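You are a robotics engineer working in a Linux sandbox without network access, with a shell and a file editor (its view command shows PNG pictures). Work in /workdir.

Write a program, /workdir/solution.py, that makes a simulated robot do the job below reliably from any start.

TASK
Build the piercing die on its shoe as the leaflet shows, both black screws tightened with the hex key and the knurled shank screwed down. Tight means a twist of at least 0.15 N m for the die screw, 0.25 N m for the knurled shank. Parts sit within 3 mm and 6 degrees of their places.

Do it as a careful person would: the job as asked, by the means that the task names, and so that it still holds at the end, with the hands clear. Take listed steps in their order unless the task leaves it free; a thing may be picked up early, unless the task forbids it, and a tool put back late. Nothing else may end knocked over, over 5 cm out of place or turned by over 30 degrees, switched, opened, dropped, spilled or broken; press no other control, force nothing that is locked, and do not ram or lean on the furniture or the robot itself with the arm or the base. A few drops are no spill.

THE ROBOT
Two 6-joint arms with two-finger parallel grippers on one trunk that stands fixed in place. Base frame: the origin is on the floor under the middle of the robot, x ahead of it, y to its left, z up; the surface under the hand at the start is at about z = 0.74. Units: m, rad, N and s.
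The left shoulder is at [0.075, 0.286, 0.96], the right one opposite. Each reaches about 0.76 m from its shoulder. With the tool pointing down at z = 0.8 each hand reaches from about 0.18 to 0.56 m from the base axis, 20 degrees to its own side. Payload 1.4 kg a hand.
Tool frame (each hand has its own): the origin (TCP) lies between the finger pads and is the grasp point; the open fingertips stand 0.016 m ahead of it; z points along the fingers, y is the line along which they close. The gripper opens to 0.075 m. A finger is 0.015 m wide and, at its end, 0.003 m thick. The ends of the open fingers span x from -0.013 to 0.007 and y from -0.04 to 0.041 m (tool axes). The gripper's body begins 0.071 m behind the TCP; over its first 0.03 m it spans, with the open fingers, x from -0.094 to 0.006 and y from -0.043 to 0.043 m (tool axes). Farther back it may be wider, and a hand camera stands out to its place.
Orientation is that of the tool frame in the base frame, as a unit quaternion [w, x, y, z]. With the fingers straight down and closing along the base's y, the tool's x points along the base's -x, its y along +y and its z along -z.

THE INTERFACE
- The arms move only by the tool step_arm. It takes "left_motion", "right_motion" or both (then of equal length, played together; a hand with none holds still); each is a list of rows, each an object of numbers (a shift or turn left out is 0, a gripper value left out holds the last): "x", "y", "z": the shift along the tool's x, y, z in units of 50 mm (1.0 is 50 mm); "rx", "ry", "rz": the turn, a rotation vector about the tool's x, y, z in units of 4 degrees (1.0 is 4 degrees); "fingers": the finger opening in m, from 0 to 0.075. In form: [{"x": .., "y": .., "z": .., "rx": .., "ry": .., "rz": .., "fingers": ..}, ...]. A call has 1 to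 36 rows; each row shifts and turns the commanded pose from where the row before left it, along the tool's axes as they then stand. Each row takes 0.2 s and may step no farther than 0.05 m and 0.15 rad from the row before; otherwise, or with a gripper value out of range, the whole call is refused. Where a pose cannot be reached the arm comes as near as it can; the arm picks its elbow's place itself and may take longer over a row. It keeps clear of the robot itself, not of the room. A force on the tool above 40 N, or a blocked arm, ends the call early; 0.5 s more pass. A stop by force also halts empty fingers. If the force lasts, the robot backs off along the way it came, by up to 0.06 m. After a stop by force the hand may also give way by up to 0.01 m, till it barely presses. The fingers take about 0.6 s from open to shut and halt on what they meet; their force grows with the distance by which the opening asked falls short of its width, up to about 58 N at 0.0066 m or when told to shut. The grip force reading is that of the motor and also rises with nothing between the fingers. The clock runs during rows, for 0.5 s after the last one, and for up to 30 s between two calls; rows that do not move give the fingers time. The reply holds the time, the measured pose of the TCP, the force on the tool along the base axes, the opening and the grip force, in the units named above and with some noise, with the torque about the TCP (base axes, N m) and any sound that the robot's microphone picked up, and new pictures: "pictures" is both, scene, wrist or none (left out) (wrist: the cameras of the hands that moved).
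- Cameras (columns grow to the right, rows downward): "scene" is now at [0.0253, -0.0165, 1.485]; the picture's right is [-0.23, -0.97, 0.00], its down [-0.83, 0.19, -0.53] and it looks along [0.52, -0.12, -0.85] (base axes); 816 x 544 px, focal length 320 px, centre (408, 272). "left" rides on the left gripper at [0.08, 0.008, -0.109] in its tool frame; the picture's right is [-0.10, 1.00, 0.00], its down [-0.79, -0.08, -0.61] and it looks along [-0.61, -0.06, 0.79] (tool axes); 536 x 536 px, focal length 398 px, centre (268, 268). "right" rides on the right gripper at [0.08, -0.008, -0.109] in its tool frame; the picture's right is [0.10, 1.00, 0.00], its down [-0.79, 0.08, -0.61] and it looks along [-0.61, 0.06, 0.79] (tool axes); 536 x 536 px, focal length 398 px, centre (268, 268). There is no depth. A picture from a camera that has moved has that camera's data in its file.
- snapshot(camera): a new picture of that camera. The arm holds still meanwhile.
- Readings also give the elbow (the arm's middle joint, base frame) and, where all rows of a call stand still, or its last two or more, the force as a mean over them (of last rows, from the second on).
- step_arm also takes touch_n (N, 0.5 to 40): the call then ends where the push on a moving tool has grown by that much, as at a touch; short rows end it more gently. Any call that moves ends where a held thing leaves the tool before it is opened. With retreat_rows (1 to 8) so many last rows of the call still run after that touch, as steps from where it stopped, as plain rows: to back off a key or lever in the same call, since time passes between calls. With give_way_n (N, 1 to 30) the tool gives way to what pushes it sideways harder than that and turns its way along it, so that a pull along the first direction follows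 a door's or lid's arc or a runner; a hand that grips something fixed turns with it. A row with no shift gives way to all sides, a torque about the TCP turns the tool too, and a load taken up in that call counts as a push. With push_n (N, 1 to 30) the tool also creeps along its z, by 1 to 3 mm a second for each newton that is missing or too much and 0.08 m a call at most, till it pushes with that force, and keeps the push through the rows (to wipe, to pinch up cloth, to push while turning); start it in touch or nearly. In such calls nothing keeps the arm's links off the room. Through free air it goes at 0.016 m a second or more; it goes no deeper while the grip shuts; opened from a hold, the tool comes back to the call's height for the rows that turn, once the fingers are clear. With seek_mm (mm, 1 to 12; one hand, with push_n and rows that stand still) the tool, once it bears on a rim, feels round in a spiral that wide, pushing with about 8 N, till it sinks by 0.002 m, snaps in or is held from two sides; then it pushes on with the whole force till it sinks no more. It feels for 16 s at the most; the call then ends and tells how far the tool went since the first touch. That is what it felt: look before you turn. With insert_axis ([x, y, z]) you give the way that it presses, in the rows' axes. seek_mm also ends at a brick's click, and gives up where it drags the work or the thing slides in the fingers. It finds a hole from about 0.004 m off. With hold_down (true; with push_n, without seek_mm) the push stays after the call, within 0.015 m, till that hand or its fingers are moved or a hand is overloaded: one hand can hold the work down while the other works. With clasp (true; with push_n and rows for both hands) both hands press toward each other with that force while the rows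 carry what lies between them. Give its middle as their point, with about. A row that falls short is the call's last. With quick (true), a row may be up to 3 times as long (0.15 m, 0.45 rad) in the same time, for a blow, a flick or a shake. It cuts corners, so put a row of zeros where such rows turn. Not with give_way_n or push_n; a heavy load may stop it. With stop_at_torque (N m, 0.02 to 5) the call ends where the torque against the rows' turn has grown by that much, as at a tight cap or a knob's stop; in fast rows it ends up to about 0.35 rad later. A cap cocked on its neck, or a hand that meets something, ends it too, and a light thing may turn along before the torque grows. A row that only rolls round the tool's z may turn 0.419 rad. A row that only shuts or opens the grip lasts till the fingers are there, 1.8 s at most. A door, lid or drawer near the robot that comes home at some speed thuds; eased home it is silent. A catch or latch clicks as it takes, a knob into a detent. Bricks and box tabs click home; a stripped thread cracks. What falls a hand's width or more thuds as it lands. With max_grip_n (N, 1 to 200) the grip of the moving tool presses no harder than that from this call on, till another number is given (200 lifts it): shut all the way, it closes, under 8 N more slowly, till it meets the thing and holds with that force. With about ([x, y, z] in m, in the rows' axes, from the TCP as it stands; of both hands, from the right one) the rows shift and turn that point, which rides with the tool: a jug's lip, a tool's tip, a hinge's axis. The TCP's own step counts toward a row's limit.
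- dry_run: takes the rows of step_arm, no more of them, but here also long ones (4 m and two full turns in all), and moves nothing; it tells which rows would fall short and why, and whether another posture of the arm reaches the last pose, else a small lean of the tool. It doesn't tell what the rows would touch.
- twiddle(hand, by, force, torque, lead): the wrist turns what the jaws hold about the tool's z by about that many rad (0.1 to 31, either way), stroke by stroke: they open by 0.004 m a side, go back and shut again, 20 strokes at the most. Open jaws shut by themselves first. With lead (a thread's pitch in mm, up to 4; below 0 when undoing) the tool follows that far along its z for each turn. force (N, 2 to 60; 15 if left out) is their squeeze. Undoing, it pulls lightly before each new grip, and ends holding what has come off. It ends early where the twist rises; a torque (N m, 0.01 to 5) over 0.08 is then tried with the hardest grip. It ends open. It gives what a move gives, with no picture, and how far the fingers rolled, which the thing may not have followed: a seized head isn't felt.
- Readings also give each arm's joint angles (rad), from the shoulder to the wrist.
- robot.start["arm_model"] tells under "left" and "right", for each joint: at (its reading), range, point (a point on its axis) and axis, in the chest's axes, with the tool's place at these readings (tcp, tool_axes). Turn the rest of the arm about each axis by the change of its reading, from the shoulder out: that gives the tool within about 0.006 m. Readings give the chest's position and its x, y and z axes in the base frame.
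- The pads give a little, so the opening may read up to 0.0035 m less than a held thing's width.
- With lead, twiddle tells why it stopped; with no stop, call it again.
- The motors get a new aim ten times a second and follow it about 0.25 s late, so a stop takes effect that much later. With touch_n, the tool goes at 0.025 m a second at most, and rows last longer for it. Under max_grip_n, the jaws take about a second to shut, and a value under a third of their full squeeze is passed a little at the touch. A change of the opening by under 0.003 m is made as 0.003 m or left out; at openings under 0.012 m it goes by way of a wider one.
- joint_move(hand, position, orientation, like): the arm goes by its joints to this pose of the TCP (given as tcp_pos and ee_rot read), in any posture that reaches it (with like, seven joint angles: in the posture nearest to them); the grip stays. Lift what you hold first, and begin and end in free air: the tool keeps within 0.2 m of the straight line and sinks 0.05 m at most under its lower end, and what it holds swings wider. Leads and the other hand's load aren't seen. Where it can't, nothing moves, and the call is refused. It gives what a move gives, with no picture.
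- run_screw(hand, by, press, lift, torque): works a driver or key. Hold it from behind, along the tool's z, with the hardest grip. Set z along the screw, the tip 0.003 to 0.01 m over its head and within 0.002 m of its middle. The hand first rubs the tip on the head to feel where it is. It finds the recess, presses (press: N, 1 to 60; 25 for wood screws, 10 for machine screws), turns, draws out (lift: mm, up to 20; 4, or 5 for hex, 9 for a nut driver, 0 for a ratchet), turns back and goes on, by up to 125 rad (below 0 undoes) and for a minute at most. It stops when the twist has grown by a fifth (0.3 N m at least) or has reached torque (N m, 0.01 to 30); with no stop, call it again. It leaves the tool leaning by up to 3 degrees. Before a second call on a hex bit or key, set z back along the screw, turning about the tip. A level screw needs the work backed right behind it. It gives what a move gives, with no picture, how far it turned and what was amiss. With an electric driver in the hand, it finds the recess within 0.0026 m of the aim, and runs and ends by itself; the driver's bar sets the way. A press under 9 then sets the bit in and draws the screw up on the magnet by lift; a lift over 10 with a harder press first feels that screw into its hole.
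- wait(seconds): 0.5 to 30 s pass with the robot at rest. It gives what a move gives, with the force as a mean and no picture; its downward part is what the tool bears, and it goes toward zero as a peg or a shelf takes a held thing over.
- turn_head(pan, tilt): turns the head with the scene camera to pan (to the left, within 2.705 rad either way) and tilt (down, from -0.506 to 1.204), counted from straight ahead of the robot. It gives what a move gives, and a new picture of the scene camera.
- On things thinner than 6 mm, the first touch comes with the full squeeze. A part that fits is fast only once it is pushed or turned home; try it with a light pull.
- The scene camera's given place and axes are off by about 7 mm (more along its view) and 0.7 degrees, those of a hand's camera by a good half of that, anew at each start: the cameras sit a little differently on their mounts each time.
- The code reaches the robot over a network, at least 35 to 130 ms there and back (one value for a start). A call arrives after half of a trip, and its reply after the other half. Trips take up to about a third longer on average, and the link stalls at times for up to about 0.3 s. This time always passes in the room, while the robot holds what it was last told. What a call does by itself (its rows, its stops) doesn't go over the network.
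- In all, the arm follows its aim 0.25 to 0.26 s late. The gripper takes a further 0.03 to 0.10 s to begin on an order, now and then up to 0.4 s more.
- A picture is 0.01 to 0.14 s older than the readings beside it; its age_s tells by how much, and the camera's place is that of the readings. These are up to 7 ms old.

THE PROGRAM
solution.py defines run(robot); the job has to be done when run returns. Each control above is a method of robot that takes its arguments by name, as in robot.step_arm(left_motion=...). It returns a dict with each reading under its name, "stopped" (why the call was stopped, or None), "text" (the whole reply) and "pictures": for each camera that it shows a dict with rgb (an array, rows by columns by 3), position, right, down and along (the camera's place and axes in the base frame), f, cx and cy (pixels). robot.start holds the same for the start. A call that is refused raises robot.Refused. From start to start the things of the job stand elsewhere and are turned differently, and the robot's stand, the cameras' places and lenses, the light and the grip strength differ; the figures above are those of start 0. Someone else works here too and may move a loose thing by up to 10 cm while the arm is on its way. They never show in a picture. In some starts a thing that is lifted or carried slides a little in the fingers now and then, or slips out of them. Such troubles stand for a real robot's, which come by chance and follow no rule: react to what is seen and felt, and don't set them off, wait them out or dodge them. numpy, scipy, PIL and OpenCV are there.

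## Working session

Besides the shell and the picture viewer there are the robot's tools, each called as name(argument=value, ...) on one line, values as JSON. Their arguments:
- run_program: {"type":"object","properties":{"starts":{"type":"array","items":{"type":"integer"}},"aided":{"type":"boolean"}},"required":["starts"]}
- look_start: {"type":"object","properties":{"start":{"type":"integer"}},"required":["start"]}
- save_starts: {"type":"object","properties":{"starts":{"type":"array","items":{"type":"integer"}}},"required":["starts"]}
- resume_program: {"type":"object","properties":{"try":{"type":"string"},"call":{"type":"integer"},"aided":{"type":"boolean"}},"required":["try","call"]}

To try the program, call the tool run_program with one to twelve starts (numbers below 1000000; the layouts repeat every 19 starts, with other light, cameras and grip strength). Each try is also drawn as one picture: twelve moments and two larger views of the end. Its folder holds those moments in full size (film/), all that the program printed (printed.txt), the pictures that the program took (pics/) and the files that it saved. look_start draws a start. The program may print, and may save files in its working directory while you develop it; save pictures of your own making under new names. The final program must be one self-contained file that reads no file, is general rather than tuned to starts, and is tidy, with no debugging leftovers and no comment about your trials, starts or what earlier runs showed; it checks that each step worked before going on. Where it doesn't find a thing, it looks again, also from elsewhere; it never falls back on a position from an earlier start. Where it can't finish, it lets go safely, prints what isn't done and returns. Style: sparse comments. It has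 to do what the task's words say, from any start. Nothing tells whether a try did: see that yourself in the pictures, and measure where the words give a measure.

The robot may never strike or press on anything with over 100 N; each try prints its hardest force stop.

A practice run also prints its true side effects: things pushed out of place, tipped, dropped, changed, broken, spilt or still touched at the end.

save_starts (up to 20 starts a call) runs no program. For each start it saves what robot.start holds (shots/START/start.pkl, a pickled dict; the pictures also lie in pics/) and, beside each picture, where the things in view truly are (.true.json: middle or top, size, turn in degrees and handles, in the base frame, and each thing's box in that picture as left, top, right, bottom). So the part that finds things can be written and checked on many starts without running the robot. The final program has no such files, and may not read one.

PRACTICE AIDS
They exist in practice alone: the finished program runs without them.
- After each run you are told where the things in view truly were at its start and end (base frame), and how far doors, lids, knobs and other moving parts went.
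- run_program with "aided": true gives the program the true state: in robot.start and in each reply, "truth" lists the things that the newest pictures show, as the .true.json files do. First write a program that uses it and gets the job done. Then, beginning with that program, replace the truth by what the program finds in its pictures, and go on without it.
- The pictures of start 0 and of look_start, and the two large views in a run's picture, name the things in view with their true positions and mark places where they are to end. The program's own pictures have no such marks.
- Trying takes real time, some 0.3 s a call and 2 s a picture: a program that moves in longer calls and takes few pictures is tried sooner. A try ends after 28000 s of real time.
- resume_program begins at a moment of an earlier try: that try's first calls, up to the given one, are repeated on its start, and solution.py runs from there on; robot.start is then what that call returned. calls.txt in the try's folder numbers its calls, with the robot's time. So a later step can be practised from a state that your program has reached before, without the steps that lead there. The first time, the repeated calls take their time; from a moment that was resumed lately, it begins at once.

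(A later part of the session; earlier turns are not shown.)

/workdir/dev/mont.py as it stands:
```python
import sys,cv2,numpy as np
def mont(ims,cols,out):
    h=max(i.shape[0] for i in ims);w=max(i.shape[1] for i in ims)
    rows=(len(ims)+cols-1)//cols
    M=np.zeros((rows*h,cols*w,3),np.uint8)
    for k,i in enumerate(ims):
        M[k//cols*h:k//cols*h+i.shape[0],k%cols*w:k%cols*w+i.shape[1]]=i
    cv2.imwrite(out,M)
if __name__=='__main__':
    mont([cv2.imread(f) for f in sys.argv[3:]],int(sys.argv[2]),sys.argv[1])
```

```bash
cd /workdir; cat > dev/kin.py <<'E'
import numpy as np
from scipy.spatial.transform import Rotation as Rot
DOWN=np.diag([-1.,1,-1])
def Rx(a): c,s=np.cos(a),np.sin(a); return np.array([[1,0,0],[0,c,-s],[0,s,c]])
def Ry(a): c,s=np.cos(a),np.sin(a); return np.array([[c,0,s],[0,1,0],[-s,0,c]])
def Rz(a): c,s=np.cos(a),np.sin(a); return np.array([[c,-s,0],[s,c,0],[0,0,1]])
def q2R(q): return Rot.from_quat([q[1],q[2],q[3],q[0]]).as_matrix()
def R2q(R):
    q=Rot.from_matrix(R).as_quat(); return [q[3],q[0],q[1],q[2]]
SIDE={'left':1,'right':-1}
LO=np.array([-2.583,-1.536,0.035,-1.536,0.035,-2.059]);HI=np.array([3.019,2.059,3.054,1.536,3.107,2.059])
WRIST=np.array([0.044,0,0.1663])
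FORE=np.hypot(0.245,0.06);FA=np.arctan2(0.245,0.06)
def fk(h,q):
    s=SIDE[h]
    R=Rz(-s*q[0]);p=np.array([0.06,0.3*s,0.96])+R@[0.02,0,0]
    R=R@Ry(q[1]);p=p+R@[0,0,0.264]
    R=R@Ry(q[2]-np.pi/2);p=p+R@[0.245,0,0.06]
    R=R@Ry(q[3]-np.pi/2);p=p+R@[0,0,-0.074]
    R=R@Rx(s*(q[4]-np.pi/2))@Rz(s*q[5])@DOWN
    return p+R@WRIST,R
def ik(h,p,R):
    s=SIDE[h]
    w=p-R@WRIST-[0.06,0.3*s,0.96]
    az=np.arctan2(w[1],w[0])
    M=Rz(-az)@R@DOWN
    pitch=np.arctan2(M[0,2],M[2,2]);a=np.arcsin(np.clip(-M[1,2],-1,1));roll=np.arctan2(M[1,0],M[1,1])
    r=np.hypot(w[0],w[1])-0.02+0.074*np.sin(pitch);z=w[2]+0.074*np.cos(pitch)
    d=np.hypot(r,z)
    c=(d*d-0.264**2-FORE**2)/(2*0.264*FORE)
    if abs(c)>1: return None
    e=np.arccos(c)
    q1=np.arctan2(r,z)-np.arctan2(FORE*np.sin(e),0.264+FORE*c)
    q2=e-FA+np.pi/2
    return np.array([-s*az,q1,q2,pitch-q1-q2+np.pi,s*a+np.pi/2,s*roll])
def ok(h,p,R,m=0.03):
    q=ik(h,p,R)
    return q is not None and q[2]>0.45 and (q>LO+m).all() and (q<HI-m).all()
if __name__=='__main__':
    import pickle
    np.set_printoptions(precision=4,suppress=True,linewidth=150)
    for s in (0,1,5):
        d=pickle.load(open(f'shots/{s}/start.pkl','rb'))
        for h in SIDE:
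            q=np.delete(d[h+'_joint angles'],2)
            print(fk(h,q)[0]-d[h+'_tcp_pos'],ik(h,np.array(d[h+'_tcp_pos']),q2R(d[h+'_ee_rot']))-q)
    print(ik('right',np.array([0.5691, -0.17, 0.981]),q2R([0.215, 0.002, 0.977, 0.002])),'[0.264, 1.0, 0.0, 0.337, 1.386, 1.677, 0.244]')
    for tilt in (0,10,20,30,45,60):
      for roll in (0,45,90,115):
        o=[]
        for z in (0.75,0.78,0.82,0.86,0.9,0.95):
            R=Ry(-np.radians(tilt))@Rz(np.radians(roll))@DOWN
            rs=[r for r in np.arange(0.05,0.8,0.005) if ok('right',np.array([0.06+r,-0.3,z]),R)]
            o.append(f'{min(rs):.3f}-{max(rs):.3f}' if rs else '-')
        print(tilt,roll,o)
E
python3 dev/kin.py
cat > solution.py <<'E'
import sys; sys.path.insert(0,'/workdir/dev')
from kin import *
def run(robot):
    s=robot.start
    cmd={h:(np.array(s[h+'_tcp_pos']),q2R(s[h+'_ee_rot'])) for h in('left','right')}
    def go(h,p,R,**kw):
        p0,R0=cmd[h]; p=np.array(p,float)
        if not ok(h,p,R): print('no',p,ik(h,p,R)); return
        rv=Rot.from_matrix(R0.T@R).as_rotvec()
        n=int(max(np.linalg.norm(p-p0)/0.04,np.linalg.norm(rv)/0.14))+1
        rows=[];Rc=R0
        for i in range(n):
            d=Rc.T@(p-p0)/n/0.05; r=np.degrees(rv/n)/4
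            rows.append(dict(x=d[0],y=d[1],z=d[2],rx=r[0],ry=r[1],rz=r[2]))
            Rc=Rc@Rot.from_rotvec(rv/n).as_matrix()
        r=robot.step_arm(**{h+'_motion':[{k:float(v) for k,v in x.items()} for x in rows]+[{}]},**kw)
        cmd[h]=(p,R)
        print('GO',h,p,r[h+'_tcp_pos'],[k for k in r if 'reach' in k or 'stopped ' in k])
        return r
    T=lambda a:Ry(-np.radians(a))@DOWN
    go('right',[0.5,-0.19,1.0],T(50),pictures='both')
    for y in(-0.06,-0.15,-0.24,-0.32):
        go('right',[0.66,y,1.0],T(68),pictures='wrist')
        go('right',[0.66,y,0.93],T(64),pictures='wrist')
        go('right',[0.64,y,0.87],T(55),pictures='wrist')
E
```

```text
[ 0.0001  0.0004 -0.0003] [ 0.001   0.001  -0.0025  0.0014 -0.0002  0.    ]
[-0.0002 -0.0002  0.0001] [-0.      0.0005 -0.0003 -0.001  -0.0008 -0.    ]
[0.0003 0.     0.0002] [-0.0003 -0.0003  0.0012 -0.0004  0.0005  0.0017]
[ 0.0001  0.0002 -0.0001] [-0.0003 -0.0019  0.0018 -0.0013  0.0002 -0.0003]
[ 0.0003 -0.0003 -0.    ] [-0.001   0.0001 -0.0001  0.001   0.0006 -0.001 ]
[-0.      0.0004 -0.0005] [-0.0021 -0.0016 -0.0006  0.0007 -0.0008 -0.002 ]
[0.2635 0.9888 0.3584 1.3737 1.6774 0.2448] [0.264, 1.0, 0.0, 0.337, 1.386, 1.677, 0.244]
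0 0 ['0.065-0.485', '0.050-0.485', '0.050-0.475', '0.050-0.465', '0.050-0.450', '0.050-0.410']
0 45 ['0.075-0.500', '0.055-0.495', '0.050-0.490', '0.050-0.480', '0.050-0.460', '0.050-0.420']
0 90 ['0.100-0.530', '0.080-0.525', '0.050-0.520', '0.050-0.510', '0.050-0.490', '0.070-0.450']
0 115 ['0.120-0.545', '0.100-0.545', '0.050-0.540', '0.050-0.530', '0.050-0.510', '0.090-0.470']
10 0 ['0.105-0.530', '0.090-0.525', '0.050-0.520', '0.050-0.510', '0.050-0.495', '0.050-0.470']
10 45 ['0.115-0.540', '0.095-0.535', '0.050-0.530', '0.050-0.520', '0.050-0.510', '0.050-0.485']
10 90 ['0.145-0.570', '0.125-0.570', '0.050-0.560', '0.050-0.550', '0.050-0.540', '0.070-0.520']
10 115 ['0.165-0.590', '0.150-0.585', '0.050-0.580', '0.050-0.570', '0.050-0.560', '0.085-0.540']
20 0 ['0.150-0.570', '0.135-0.570', '0.050-0.560', '0.050-0.550', '0.050-0.540', '0.050-0.515']
20 45 ['0.160-0.580', '0.145-0.580', '0.050-0.575', '0.050-0.565', '0.050-0.550', '0.055-0.530']
20 90 ['0.185-0.610', '0.175-0.610', '0.050-0.605', '0.050-0.595', '0.050-0.585', '0.075-0.565']
20 115 ['0.205-0.630', '0.200-0.630', '0.155-0.625', '0.050-0.615', '0.070-0.605', '0.095-0.585']
30 0 ['0.195-0.615', '0.180-0.610', '0.125-0.605', '0.065-0.595', '0.050-0.585', '0.050-0.565']
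30 45 ['0.205-0.625', '0.195-0.620', '0.050-0.615', '0.050-0.610', '0.060-0.595', '0.075-0.575']
30 90 ['0.225-0.650', '0.220-0.650', '0.050-0.645', '0.050-0.640', '0.070-0.625', '0.095-0.610']
30 115 ['0.245-0.665', '0.245-0.665', '0.050-0.660', '0.050-0.655', '0.085-0.645', '0.110-0.630']
45 0 ['0.255-0.670', '0.250-0.670', '0.230-0.665', '0.135-0.660', '0.120-0.650', '0.090-0.635']
45 45 ['0.260-0.680', '0.260-0.680', '0.050-0.675', '0.050-0.670', '0.095-0.660', '0.105-0.645']
45 90 ['0.050-0.700', '0.050-0.700', '0.050-0.700', '0.050-0.695', '0.095-0.685', '0.120-0.675']
45 115 ['0.050-0.710', '0.050-0.710', '0.050-0.710', '0.050-0.710', '0.050-0.705', '0.130-0.690']
60 0 ['0.330-0.715', '0.300-0.715', '0.300-0.715', '0.280-0.715', '0.185-0.710', '0.160-0.695']
60 45 ['0.085-0.720', '0.085-0.720', '0.085-0.725', '0.085-0.720', '0.125-0.715', '0.130-0.705']
60 90 ['0.050-0.730', '0.050-0.735', '0.050-0.735', '0.050-0.735', '0.050-0.735', '0.140-0.725']
60 115 ['0.050-0.735', '0.050-0.740', '0.050-0.745', '0.050-0.745', '0.050-0.745', '0.145-0.740']
```

run_program(starts=[1], aided=true)

```text
start 1: the program ran to its end; ended at 18 s after 13 calls; force stops 0; side effects: none; picture: runs/004_start1/film.png
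truly, at the start (base frame, m): guide pillar middle [0.493, 0.22, 0.801], turned -90.0 degrees; dowel pin middle [0.571, 0.049, 0.757], turned -74.0 degrees; die button middle [0.655, 0.178, 0.752], turned 39.0 degrees; die spring middle [0.592, -0.161, 0.765], turned 62.0 degrees; punch middle [0.355, -0.022, 0.764], turned 161.0 degrees; guide pillar middle [0.493, 0.17, 0.801], turned -90.0 degrees; dowel pin middle [0.605, 0.137, 0.757], turned 37.0 degrees; die button middle [0.375, 0.023, 0.752], turned -173.0 degrees; die spring middle [0.535, -0.288, 0.765], turned 70.0 degrees; guide bush middle [0.48, -0.378, 0.753], turned -77.0 degrees; punch middle [0.273, -0.118, 0.764], turned -120.0 degrees; die block middle [0.356, -0.33, 0.748], turned 153.0 degrees; punch plate middle [0.361, -0.175, 0.749], turned 80.0 degrees; die screw middle [0.599, -0.094, 0.745], turned 7.0 degrees; die screw middle [0.57, 0.097, 0.745], turned -115.0 degrees; knurled shank middle [0.651, 0.09, 0.759], turned 116.0 degrees
truly, at the end (base frame, m): guide pillar middle [0.493, 0.22, 0.801], turned -90.0 degrees; dowel pin middle [0.571, 0.049, 0.757], turned -74.0 degrees; die button middle [0.655, 0.178, 0.752], turned 39.0 degrees; die spring middle [0.592, -0.161, 0.765], turned 62.0 degrees; punch middle [0.355, -0.022, 0.764], turned 161.0 degrees; guide pillar middle [0.493, 0.17, 0.801], turned -90.0 degrees; dowel pin middle [0.605, 0.137, 0.757], turned 37.0 degrees; die button middle [0.375, 0.023, 0.752], turned -173.0 degrees; die spring middle [0.535, -0.288, 0.765], turned 70.0 degrees; guide bush middle [0.48, -0.378, 0.753], turned -77.0 degrees; punch middle [0.273, -0.118, 0.764], turned -120.0 degrees; die block middle [0.356, -0.33, 0.748], turned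 153.0 degrees; punch plate middle [0.361, -0.175, 0.749], turned 80.0 degrees; die screw middle [0.599, -0.094, 0.745], turned 7.0 degrees; die screw middle [0.57, 0.097, 0.745], turned -115.0 degrees; knurled shank middle [0.651, 0.09, 0.759], turned 116.0 degrees
GO right [ 0.5  -0.19  1.  ] [0.4982, -0.1897, 0.9994] []
GO right [ 0.66 -0.06  1.  ] [0.6587, -0.0586, 1.0029] []
GO right [ 0.66 -0.06  0.93] [0.6596, -0.0598, 0.9316] []
GO right [ 0.64 -0.06  0.87] [0.6404, -0.0599, 0.8728] []
GO right [ 0.66 -0.15  1.  ] [0.6573, -0.1488, 0.9968] []
GO right [ 0.66 -0.15  0.93] [0.6587, -0.1499, 0.9312] []
GO right [ 0.64 -0.15  0.87] [0.6403, -0.1513, 0.8721] []
GO right [ 0.66 -0.24  1.  ] [0.6594, -0.242, 0.9959] []
GO right [ 0.66 -0.24  0.93] [0.6602, -0.2414, 0.931] []
GO right [ 0.64 -0.24  0.87] [0.6409, -0.2417, 0.8728] []
GO right [ 0.66 -0.32  1.  ] [0.6598, -0.3205, 0.9962] []
GO right [ 0.66 -0.32  0.93] [0.6583, -0.3202, 0.9315] []
GO right [ 0.64 -0.32  0.87] [0.6403, -0.3194, 0.8715] []
```

```bash
cd /workdir; ls runs/004_start1/pics/*right.png; python3 - <<'E'
import cv2,glob,sys
sys.path.insert(0,'dev')
from mont import mont
f=sorted(glob.glob('runs/004_start1/pics/*right.png'))
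ims=[cv2.imread(x) for x in f[2:]]
ims=[ims[c*3+r][:420] for r in range(3) for c in (3,2,1,0)]
mont(ims,4,'v/a.png')
E
```

```text
runs/004_start1/pics/000_right.png
runs/004_start1/pics/001_right.png
runs/004_start1/pics/002_right.png
runs/004_start1/pics/003_right.png
runs/004_start1/pics/004_right.png
runs/004_start1/pics/005_right.png
runs/004_start1/pics/007_right.png
runs/004_start1/pics/008_right.png
runs/004_start1/pics/009_right.png
runs/004_start1/pics/010_right.png
runs/004_start1/pics/012_right.png
runs/004_start1/pics/013_right.png
runs/004_start1/pics/014_right.png
runs/004_start1/pics/015_right.png
```

View /workdir/v/a.png

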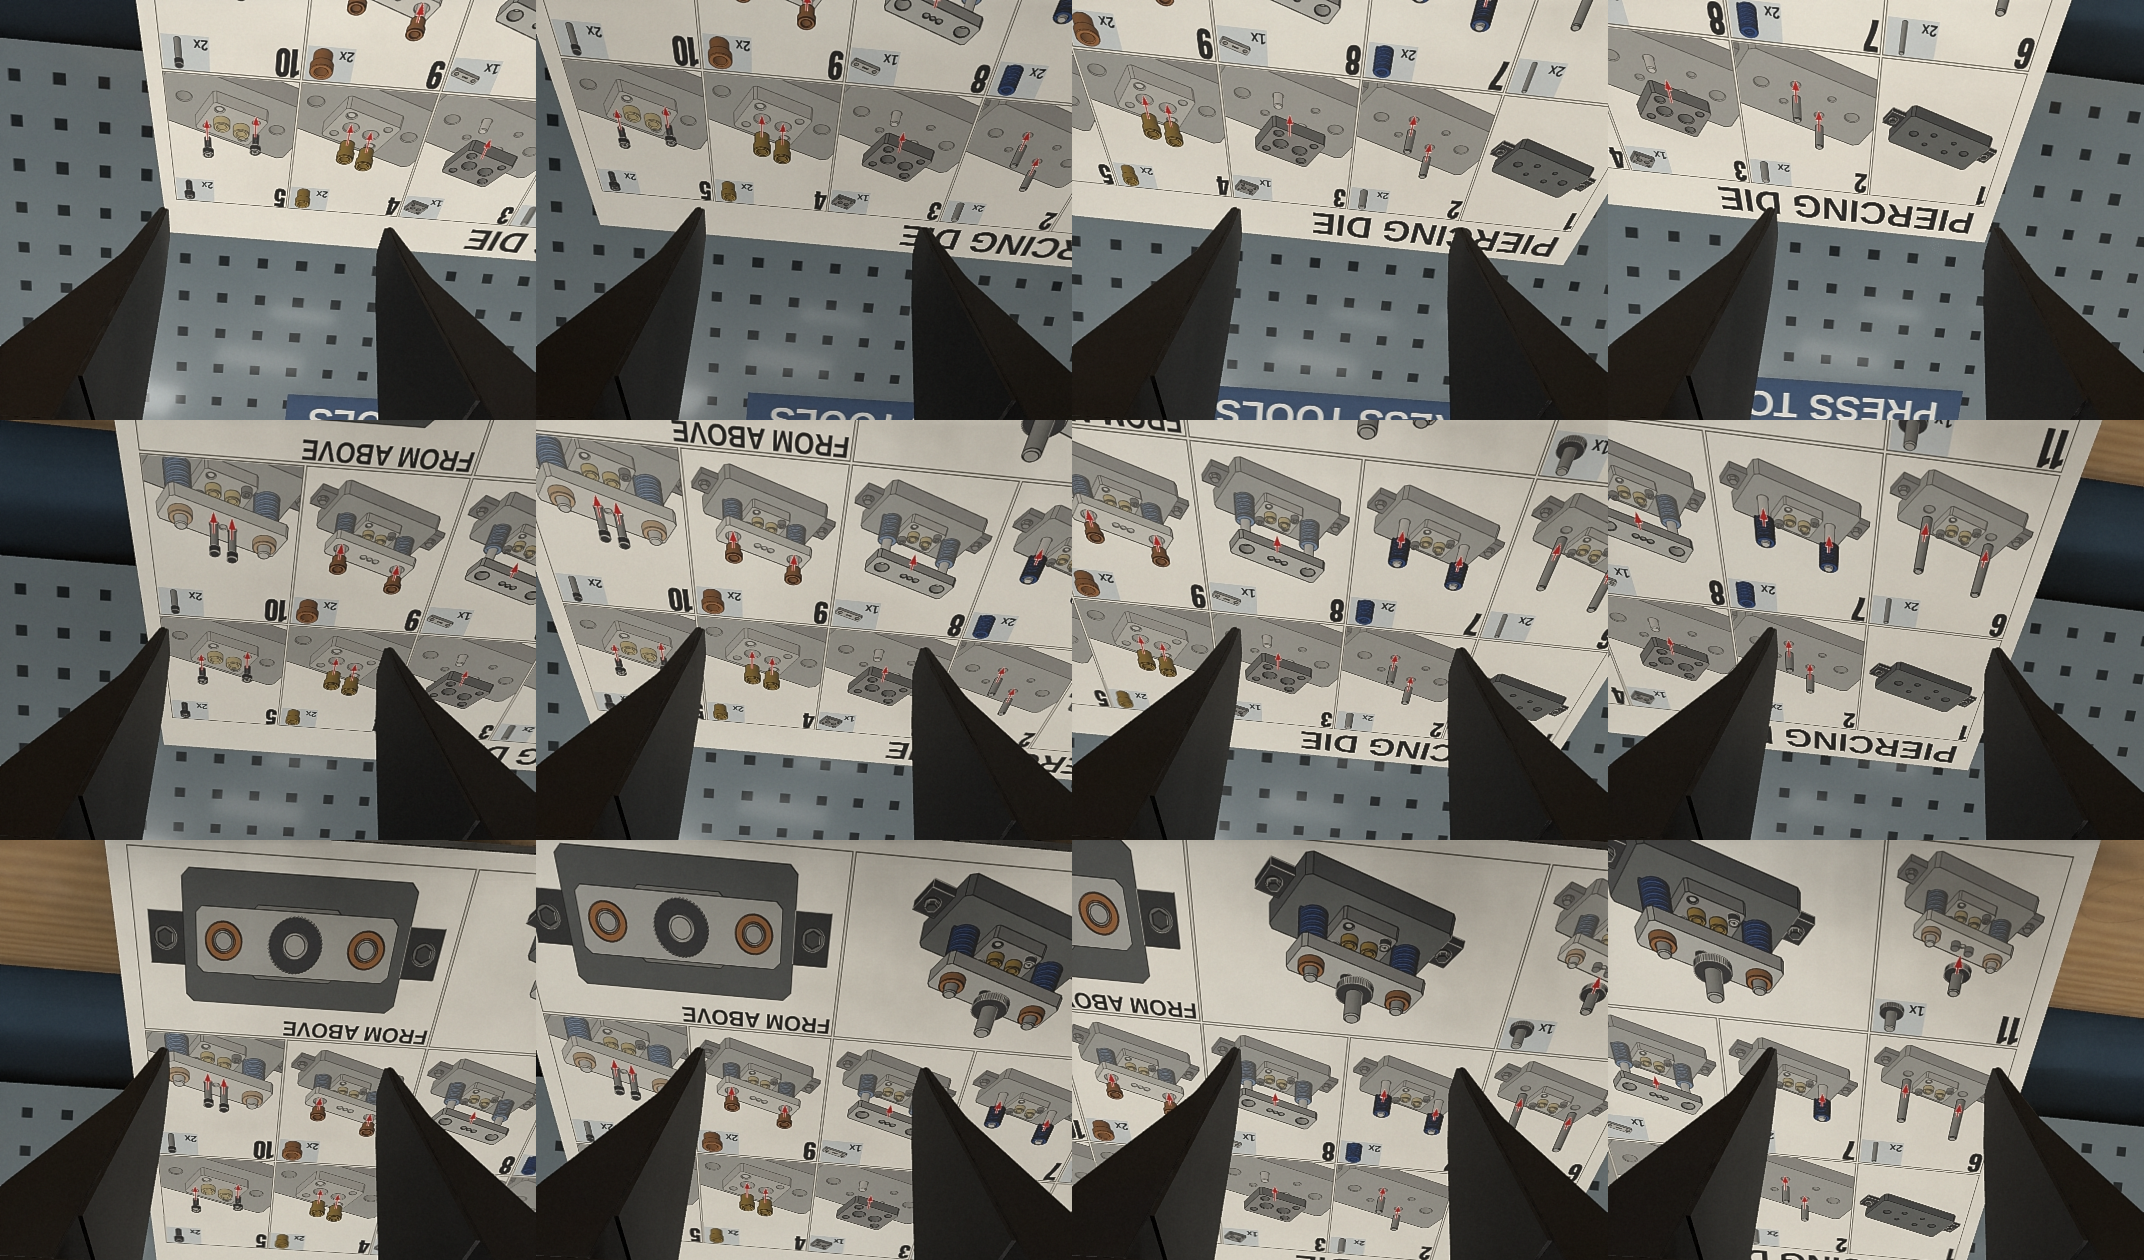

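```bash
cd /workdir; python3 - <<'E'
import cv2,glob,sys
sys.path.insert(0,'dev')
from mont import mont
f=sorted(glob.glob('runs/004_start1/pics/*right.png'))
ims=[cv2.imread(x) for x in f[2:]]
def z(i): return cv2.resize(ims[i][:230][::-1,::-1],None,fx=2,fy=2,interpolation=cv2.INTER_CUBIC)
mont([z(3),z(9),z(4),z(7),z(2),z(8)],2,'v/a.png')
E
```

```text
(no output)
```

View /workdir/v/a.png

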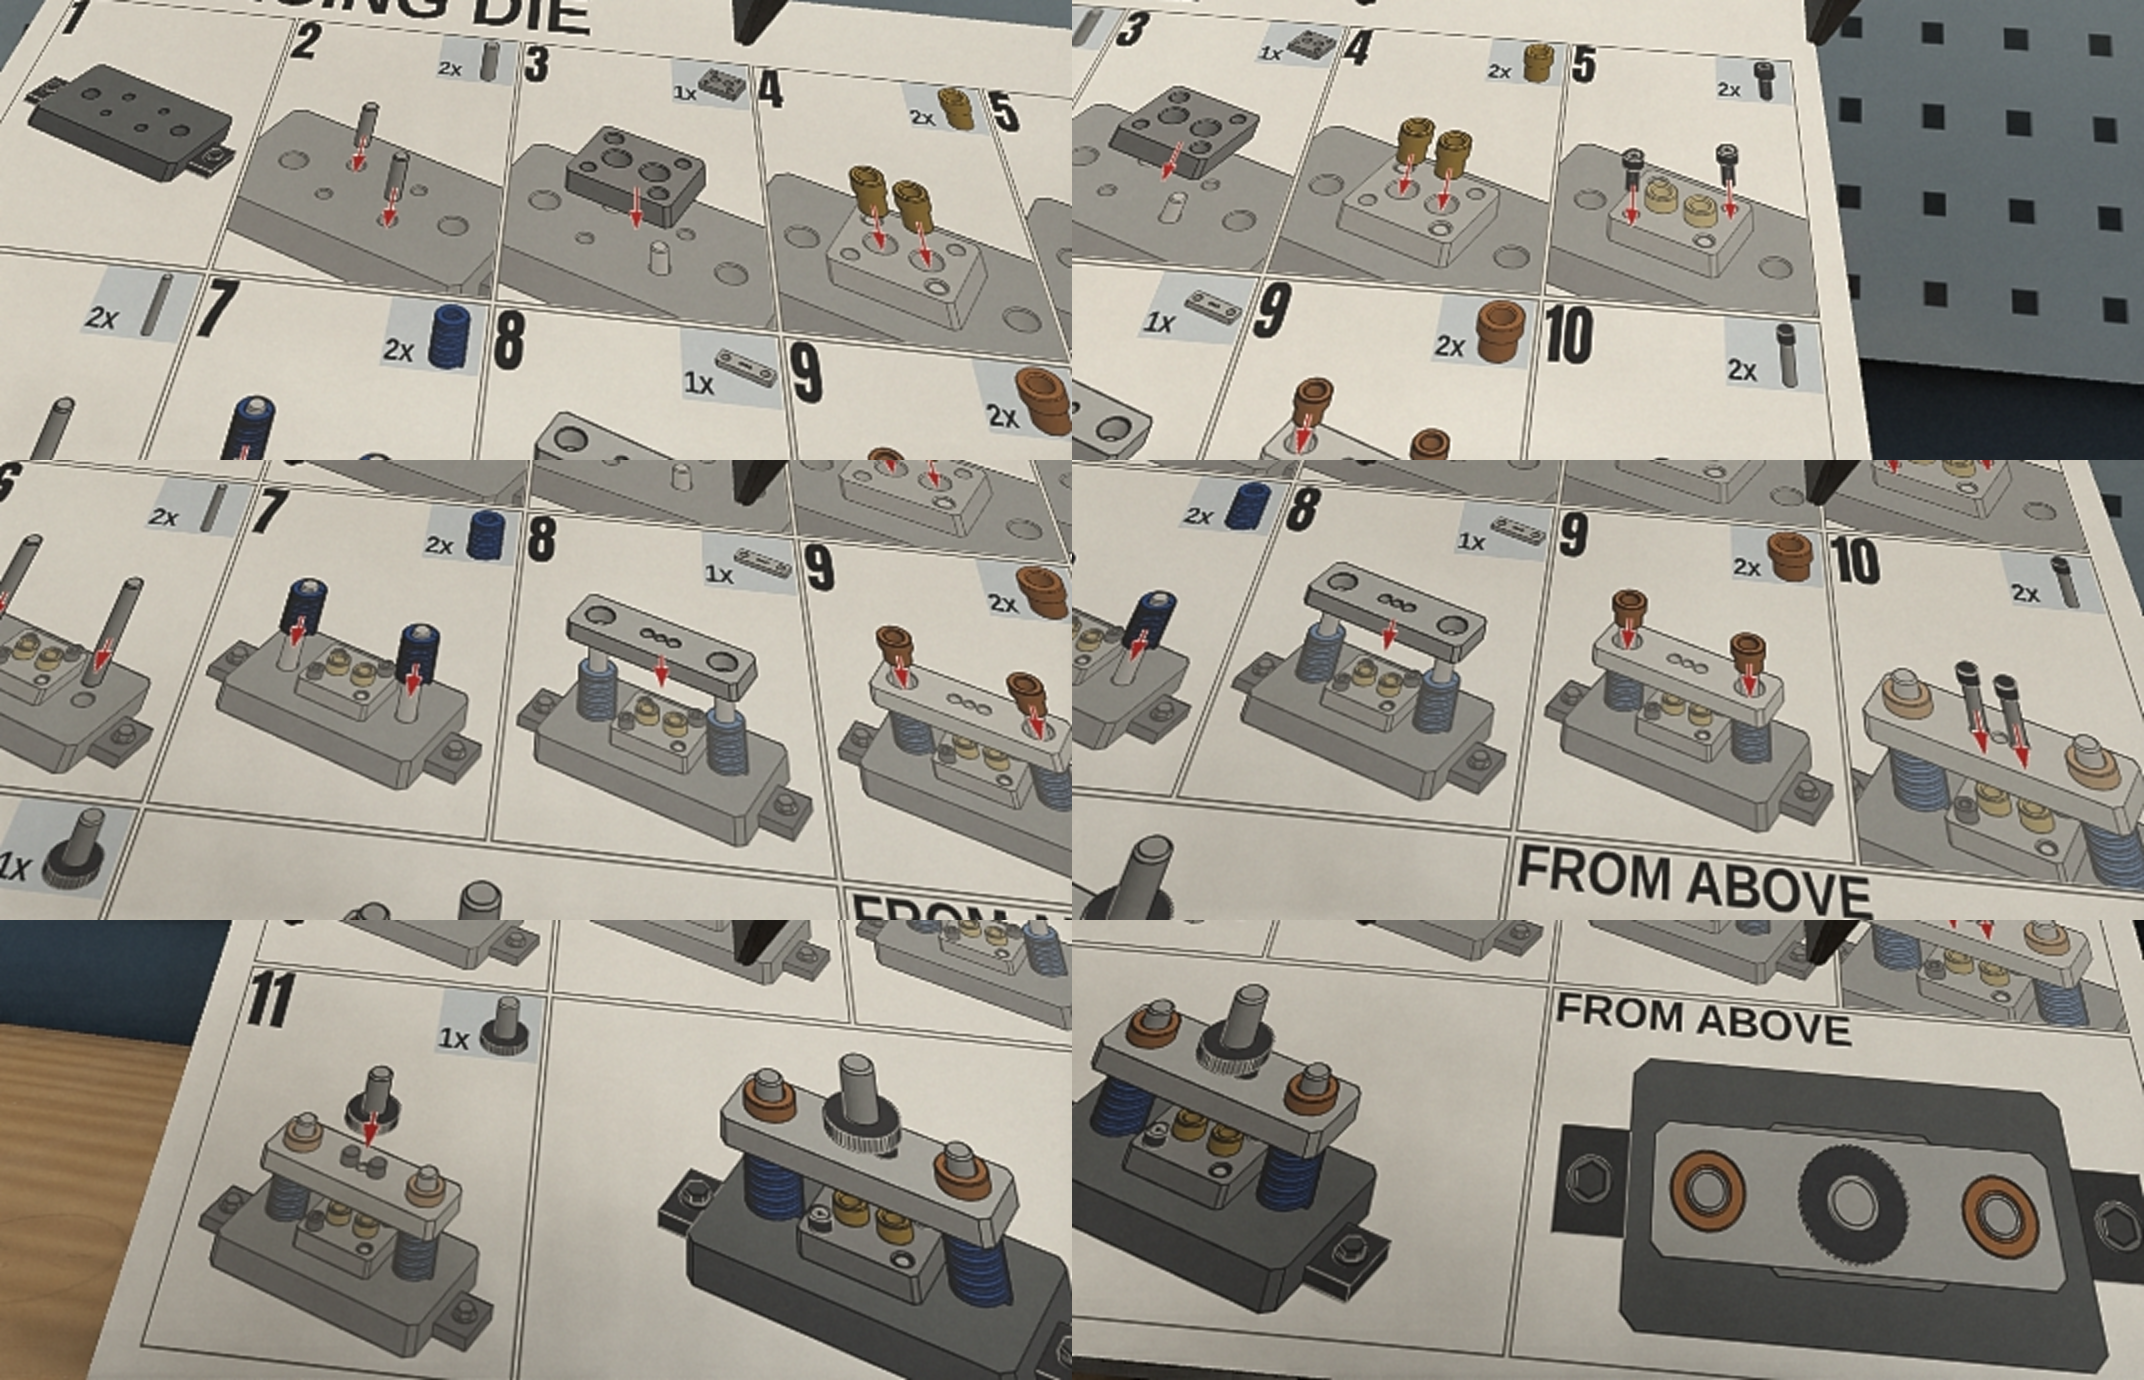

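```bash
cd /workdir
cat > dev/simple.py <<'E'
from kin import *
import pickle,time
class Bot:
    def __init__(s,robot):
        s.r=robot;st=robot.start
        s.cmd={h:(np.array(st[h+'_tcp_pos']),q2R(st[h+'_ee_rot'])) for h in('left','right')}
        s.log=[]
    def go(s,h,p,R,fingers=None,hold=1,**kw):
        p0,R0=s.cmd[h]; p=np.array(p,float)
        if not ok(h,p,R): print('no',p,ik(h,p,R)); return
        rv=Rot.from_matrix(R0.T@R).as_rotvec()
        n=int(max(np.linalg.norm(p-p0)/0.04,np.linalg.norm(rv)/0.14))+1
        rows=[];Rc=R0
        for i in range(n):
            d=Rc.T@(p-p0)/n/0.05; r=np.degrees(rv/n)/4
            rows.append(dict(x=d[0],y=d[1],z=d[2],rx=r[0],ry=r[1],rz=r[2]))
            if fingers is not None: rows[-1]['fingers']=fingers
            Rc=Rc@Rot.from_rotvec(rv/n).as_matrix()
        t=time.time()
        r=s.r.step_arm(**{h+'_motion':[{k:float(v) for k,v in x.items()} for x in rows]+[{}]*hold},**kw)
        s.cmd[h]=(p,R)
        bad=[k for k in r if 'reach' in k or 'stopped ' in k]
        if bad: s.cmd[h]=(np.array(r[h+'_tcp_pos']),q2R(r[h+'_ee_rot']))
        print('GO',h,np.round(p,4),np.round((r[h+'_tcp_pos']-p)*1e3,1),np.round(np.degrees(Rot.from_matrix(q2R(r[h+'_ee_rot'])@R.T).as_rotvec()),1),r[h+'_contact_force'],bad,r['time_s'],round(time.time()-t,1))
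        r['cmd']=(h,p,R);s.log.append(r)
        return r
    def save(s): pickle.dump(s.log,open('log.pkl','wb'))
def ori(az,tilt,roll=0): return Rz(np.radians(az))@Ry(-np.radians(tilt))@Rz(np.radians(roll))@DOWN
E
cat > solution.py <<'E'
import sys; sys.path.insert(0,'/workdir/dev')
from simple import *
def run(robot):
    b=Bot(robot)
    rng=np.random.default_rng(0)
    def view(h,c,az,tilt,roll,d):
        R=ori(az,tilt,roll)
        ray=R@np.array([-0.37,0,0.93]);cam=np.array(c)-ray*d
        p=cam-R@[0.08,0,-0.109]
        if p[2]<0.80: print('low',p); return
        return b.go(h,p,R,pictures='wrist')
    b.go('right',[0.3,-0.3,0.93],DOWN)
    S=[0.45,-0.11,0.765]
    for az,tilt,roll,d in [(20,-15,0,.25),(20,0,0,.25),(20,0,0,.2),(20,15,0,.2),(20,30,0,.25),(20,45,0,.25),(20,30,45,.25),(20,0,45,.22),(20,0,90,.22),(20,20,90,.22),(20,0,0,.28),(20,0,-45,.22),(20,0,-90,.22),(20,20,-90,.25),(20,20,-45,.25),(0,-20,0,.18)]:
        view('right',S,az,tilt,roll,d)
    for c in ([0.356,-0.33,0.75],[0.361,-0.175,0.75],[0.48,-0.378,0.75],[0.535,-0.288,0.76]):
        b.go('right',[0.4,-0.25,0.9],DOWN)
        for az,tilt,roll,d in [(0,-15,0,.19),(0,10,0,.19),(0,45,0,.24)]:
            view('right',c,az,tilt,roll,d)
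    b.go('right',[0.3,-0.4,0.95],DOWN,pictures='scene')
    b.save()
E
```

```text
(no output)
```

run_program(starts=[1], aided=true)

```text
start 1: the program ran to its end; ended at 48 s after 29 calls; force stops 0; side effects: none; picture: runs/005_start1/film.png
truly, at the start (base frame, m): guide pillar middle [0.493, 0.22, 0.801], turned -90.0 degrees; dowel pin middle [0.571, 0.049, 0.757], turned -74.0 degrees; die button middle [0.655, 0.178, 0.752], turned 39.0 degrees; die spring middle [0.592, -0.161, 0.765], turned 62.0 degrees; punch middle [0.355, -0.022, 0.764], turned 161.0 degrees; guide pillar middle [0.493, 0.17, 0.801], turned -90.0 degrees; dowel pin middle [0.605, 0.137, 0.757], turned 37.0 degrees; die button middle [0.375, 0.023, 0.752], turned -173.0 degrees; die spring middle [0.535, -0.288, 0.765], turned 70.0 degrees; guide bush middle [0.48, -0.378, 0.753], turned -77.0 degrees; punch middle [0.273, -0.118, 0.764], turned -120.0 degrees; die block middle [0.356, -0.33, 0.748], turned 153.0 degrees; punch plate middle [0.361, -0.175, 0.749], turned 80.0 degrees; die screw middle [0.599, -0.094, 0.745], turned 7.0 degrees; die screw middle [0.57, 0.097, 0.745], turned -115.0 degrees; knurled shank middle [0.651, 0.09, 0.759], turned 116.0 degrees
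truly, at the end (base frame, m): guide pillar middle [0.493, 0.22, 0.801], turned -90.0 degrees; dowel pin middle [0.571, 0.049, 0.757], turned -74.0 degrees; die button middle [0.655, 0.178, 0.752], turned 39.0 degrees; die spring middle [0.592, -0.161, 0.765], turned 62.0 degrees; guide bush middle [0.35, -0.593, 0.753], turned 149.0 degrees; punch middle [0.355, -0.022, 0.764], turned 161.0 degrees; guide pillar middle [0.493, 0.17, 0.801], turned -90.0 degrees; dowel pin middle [0.605, 0.137, 0.757], turned 37.0 degrees; die button middle [0.375, 0.023, 0.752], turned -173.0 degrees; die spring middle [0.535, -0.288, 0.765], turned 70.0 degrees; guide bush middle [0.48, -0.378, 0.753], turned -77.0 degrees; punch middle [0.273, -0.118, 0.764], turned -120.0 degrees; die block middle [0.356, -0.33, 0.748], turned 153.0 degrees; punch plate middle [0.361, -0.175, 0.749], turned 80.0 degrees; die screw middle [0.599, -0.094, 0.745], turned 7.0 degrees; die screw middle [0.57, 0.097, 0.745], turned -115.0 degrees
.9] [ 0.4  0.1 -0. ] [-2.7, -1.7, -1.0] [] 10.2 0.9
GO right [ 0.4494 -0.1113  0.8606] [ 1.1 -0.3  1.3] [-0.2 -0.4 -0.3] [-5.3, -2.7, -0.4] [] 11.7 0.6
GO right [ 0.4505 -0.1113  0.8606] [-0.4 -0.6 -0.7] [-0.2  0.1 -0.4] [-3.2, -0.8, -0.7] [] 13.7 0.8
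GO right [ 0.4198 -0.1225  0.8548] [-0.7  0.3 -1.5] [-0.2  0.2  0.1] [2.0, 1.0, -0.2] [] 15.0 0.6
GO right [ 0.4278 -0.1181  0.9164] [1.1 0.3 0.4] [-0.2 -0.   0.4] [3.8, 2.0, 1.1] [] 18.2 1.0
GO right [ 0.4487 -0.1094  0.8606] [-0.6 -0.6  1.2] [-0.2 -0.1  0.3] [0.0, -0.6, 1.8] [] 20.1 0.8
GO right [ 0.4495 -0.1087  0.8606] [-0.4 -0.3 -1.7] [-0.2  0.4  0.1] [3.5, 2.3, -0.4] [] 22.1 0.7
GO right [ 0.406  -0.1127  0.8811] [-0.9  0.7 -1.6] [-0.2  0.2  0.1] [3.4, 0.5, -0.5] [] 23.5 0.8
GO right [ 0.3995 -0.119   0.878 ] [0.4 0.7 0.5] [ 0.1 -0.1 -0.3] [-2.8, -1.5, -0.1] [] 25.4 0.8
no [ 0.48256586 -0.11        0.81529498] None
GO right [ 0.4  -0.25  0.9 ] [-0.9 -0.1 -0.7] [ 0.1 -0.2 -0.5] [-3.3, -0.5, -0.2] [] 27.0 0.3
GO right [ 0.3829 -0.33    0.8129] [ 0.4 -1.6  1.6] [ 0.2 -0.5 -0.5] [-5.1, -0.4, 1.0] [] 28.4 0.7
GO right [ 0.3538 -0.33    0.8184] [-1.8 -1.5  0.3] [-0.2  0.5 -0.2] [2.4, -0.4, -1.2] [] 29.9 0.7
no [ 0.26902587 -0.33        0.82452905] [-0.24008295 -0.58085532  3.0504911  -0.09889279  1.40185574 -0.17140445]
GO right [ 0.4  -0.25  0.9 ] [-0.2  0.4  0.5] [ 0.1 -0.1  0. ] [0.6, 0.5, 0.5] [] 31.6 0.4
GO right [ 0.3879 -0.175   0.8129] [ 2.5 -0.1 -1. ] [ 0.  -0.4  0.1] [-4.1, 0.0, 0.0] [] 33.0 0.6
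GO right [ 0.3588 -0.175   0.8184] [-0.6  0.2 -0.8] [-0.1  0.5  0.3] [1.5, -0.9, -0.8] [] 34.5 0.7
GO right [ 0.274  -0.175   0.8245] [24.6 -0.6 -2.9] [-0.1 11.   0.3] [1.7, 2.7, -1.7] ['right hand out of reach, approached as far as the arm can'] 35.9 0.6
GO right [ 0.4  -0.25  0.9 ] [ 0.5 -1.6  1.6] [ 0.2 -0.7 -0.6] [-3.4, -0.3, -0.7] [] 37.6 0.4
no [ 0.50689153 -0.378       0.81288263] None
GO right [ 0.4778 -0.378   0.8184] [ 0.8 -1.   1.9] [-0.1 -0.4 -0.7] [-1.0, 0.3, 1.2] [] 39.4 0.7
GO right [ 0.393  -0.378   0.8245] [-1.  -0.3 -0.2] [ 0.1  0.2 -0.8] [2.5, -1.1, -0.4] [] 41.2 0.7
GO right [ 0.4  -0.25  0.9 ] [-0.9 -0.2  0.4] [ 0.1 -0.9  0. ] [-5.5, -0.5, 0.3] [] 43.1 0.6
no [ 0.56189153 -0.288       0.82288263] None
GO right [ 0.5328 -0.288   0.8284] [ 0.8 -2.8  4.3] [ 0.4 -0.6 -0.8] [-5.8, -0.3, -0.5] [] 44.7 0.7
GO right [ 0.448  -0.288   0.8345] [-0.1 -0.8  0.1] [ 0.3 -0.2 -0.4] [3.4, 1.0, -1.5] [] 46.4 0.8
GO right [ 0.3  -0.4   0.95] [-2.7  0.9  1.3] [ 0.3 -0.9 -0.8] [-2.2, 0.3, -2.2] [] 48.4 0.9
```

```bash
cd /workdir; python3 dev/mont.py v/a.png 4 $(ls runs/005_start1/pics/*right.png | sed -n 2,13p)
```

```text
(no output)
```

View /workdir/v/a.png

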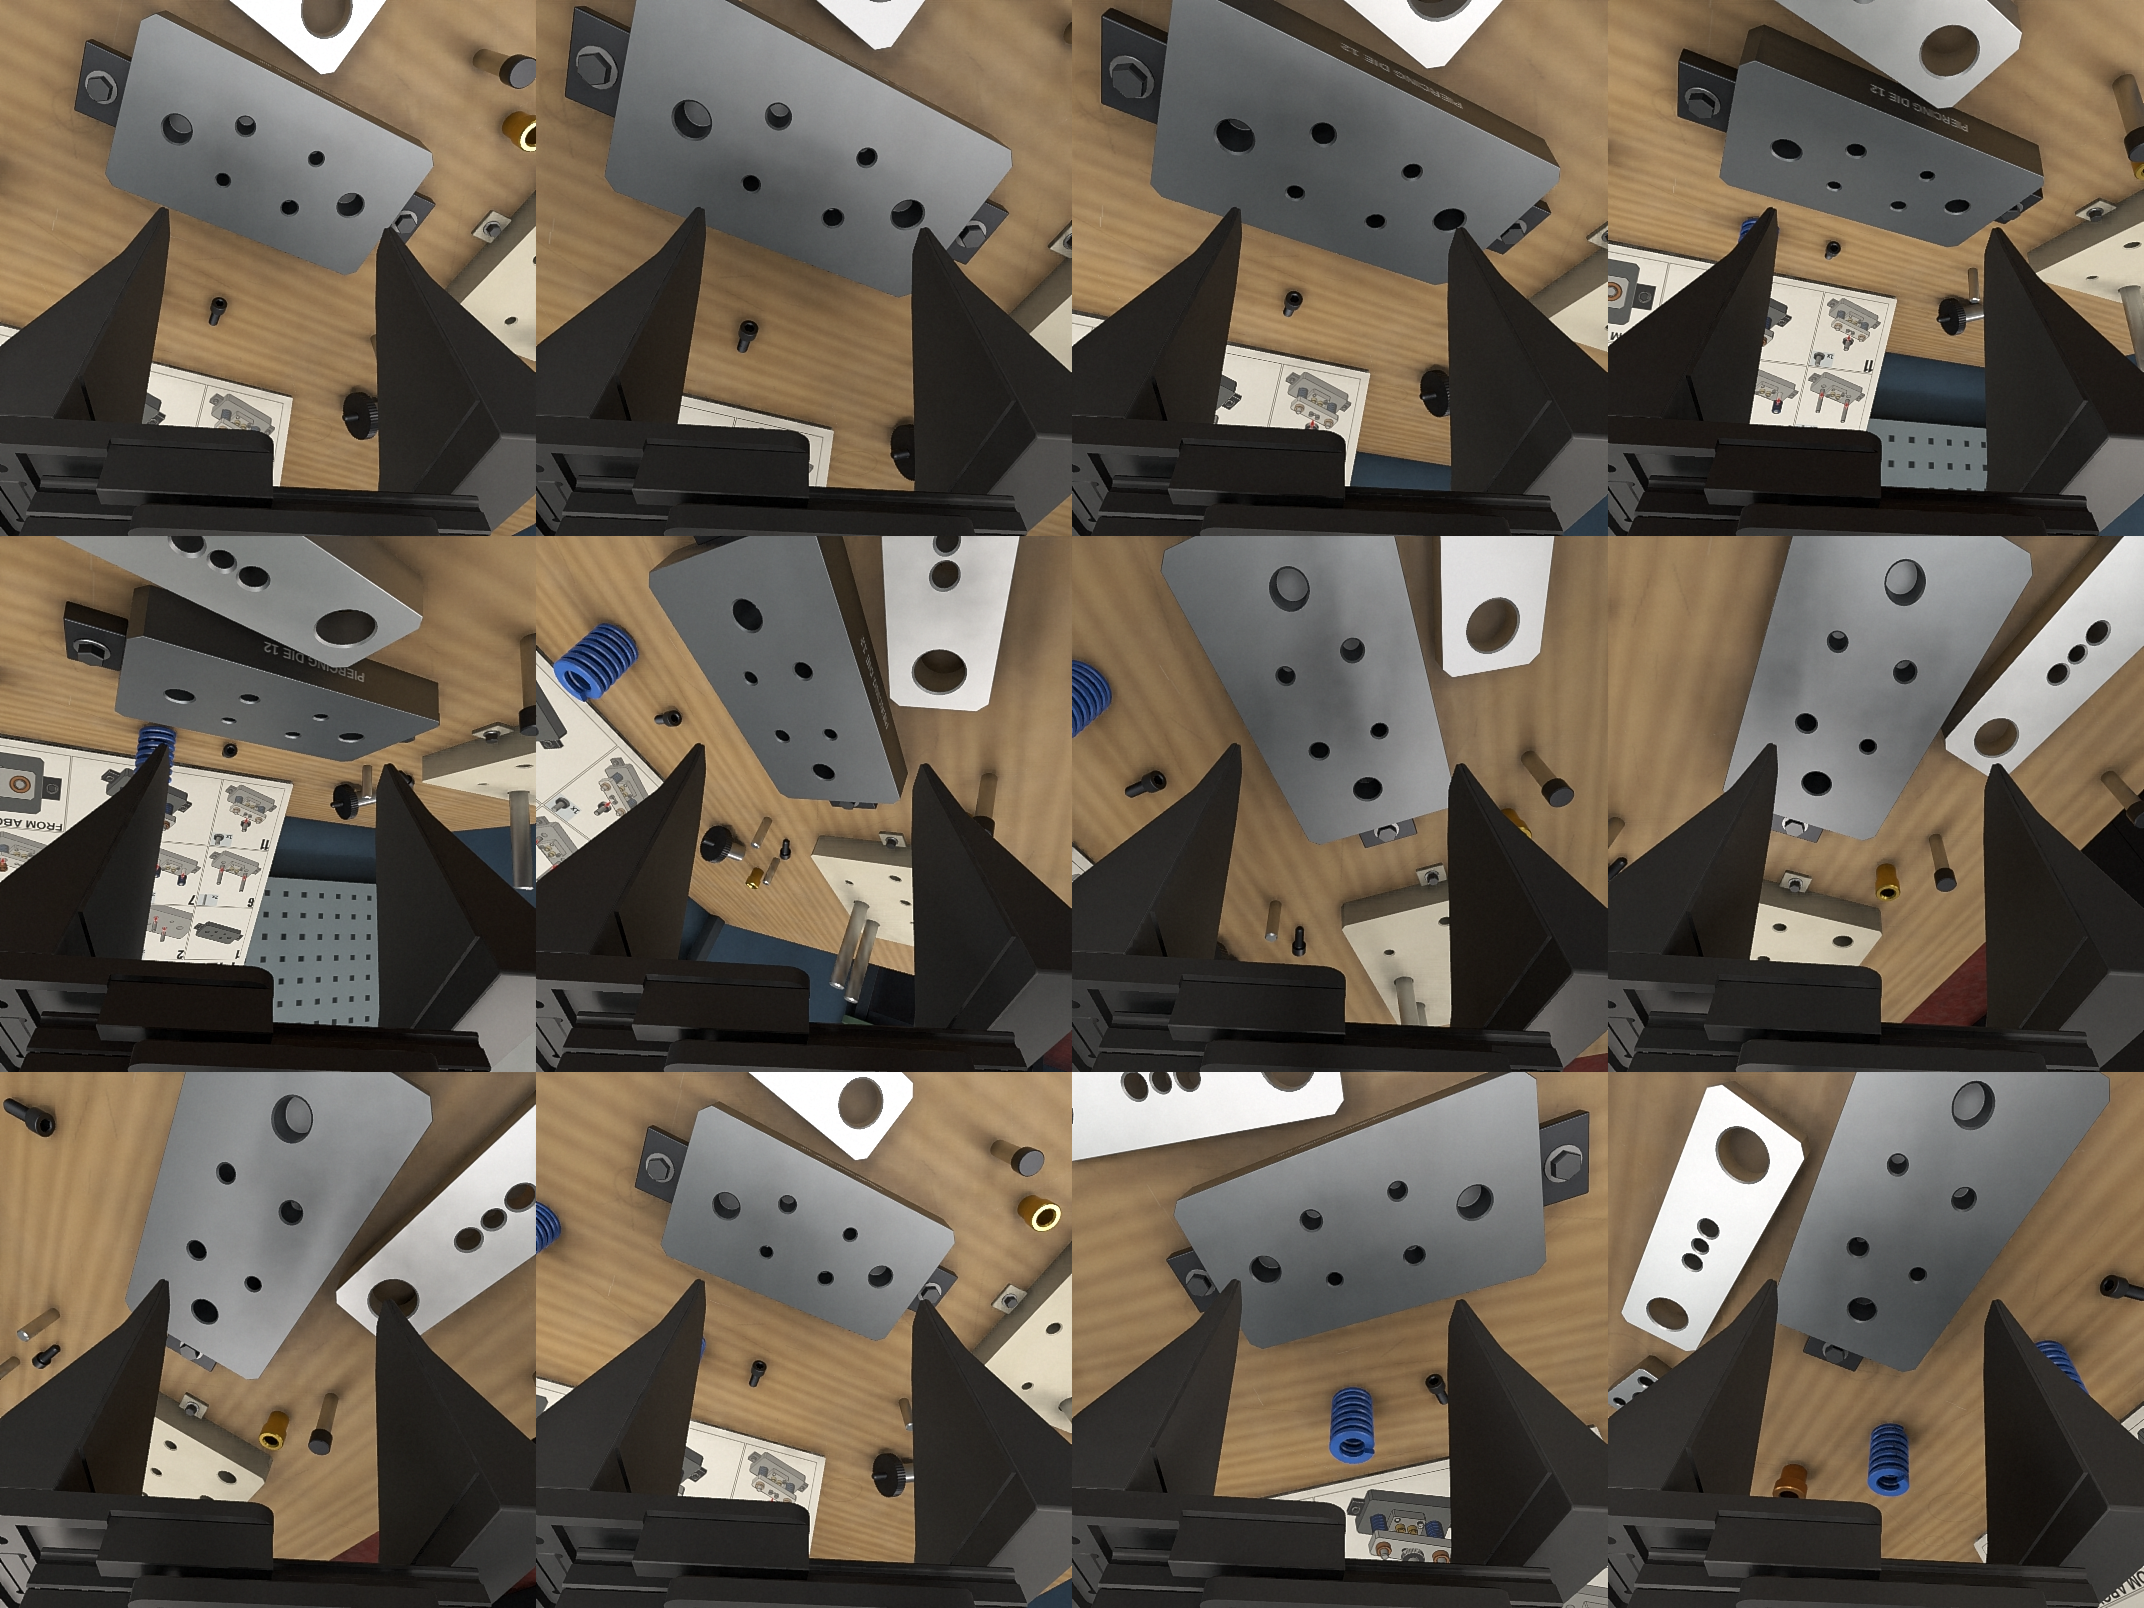

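```bash
cd /workdir; python3 - <<'E'
import cv2,pickle,sys
sys.path.insert(0,'dev')
from mont import mont
L=pickle.load(open('runs/005_start1/log.pkl','rb'))
ims=[r['pictures']['right']['rgb'][:330,:,::-1] for r in L if 'right' in r['pictures']]
print(len(ims))
mont(ims[-9:],3,'v/a.png')
print(L[-6]['text'][-700:])
E
```

```text
23
t_ft_torque: [-0.02, -0.01, 0.04]
left_gripper_width: 0.075
left_grasp_force: 0.1
left_joint angles: [-0.48, 0.086, 0.0, 1.813, 1.241, 1.581, -0.476]
left_elbow: [0.0978, 0.3201, 1.223]
right_tcp_pos: [0.4786, -0.379, 0.8203]
right_ee_rot: [0.091, 0.006, 0.996, -0.001]
right_contact_force: [-1.0, 0.3, 1.2]
right_ft_torque: [-0.06, 0.05, -0.01]
right_gripper_width: 0.075
right_grasp_force: 0.1
right_joint angles: [-0.182, 0.71, 0.0, 1.487, 0.766, 1.539, -0.168]
right_elbow: [0.2489, -0.335, 1.1599]
right joints allow a turn about the tool's z of: [2.269, -1.92]
chest position: [-0.0001, -0.0, 0.96]
chest axes: [[1.0, 0.0, 0.0], [0.0, 1.0, 0.0], [0.0, 0.0, 1.0]]
head pan, tilt: [-0.129, 0.894]
```

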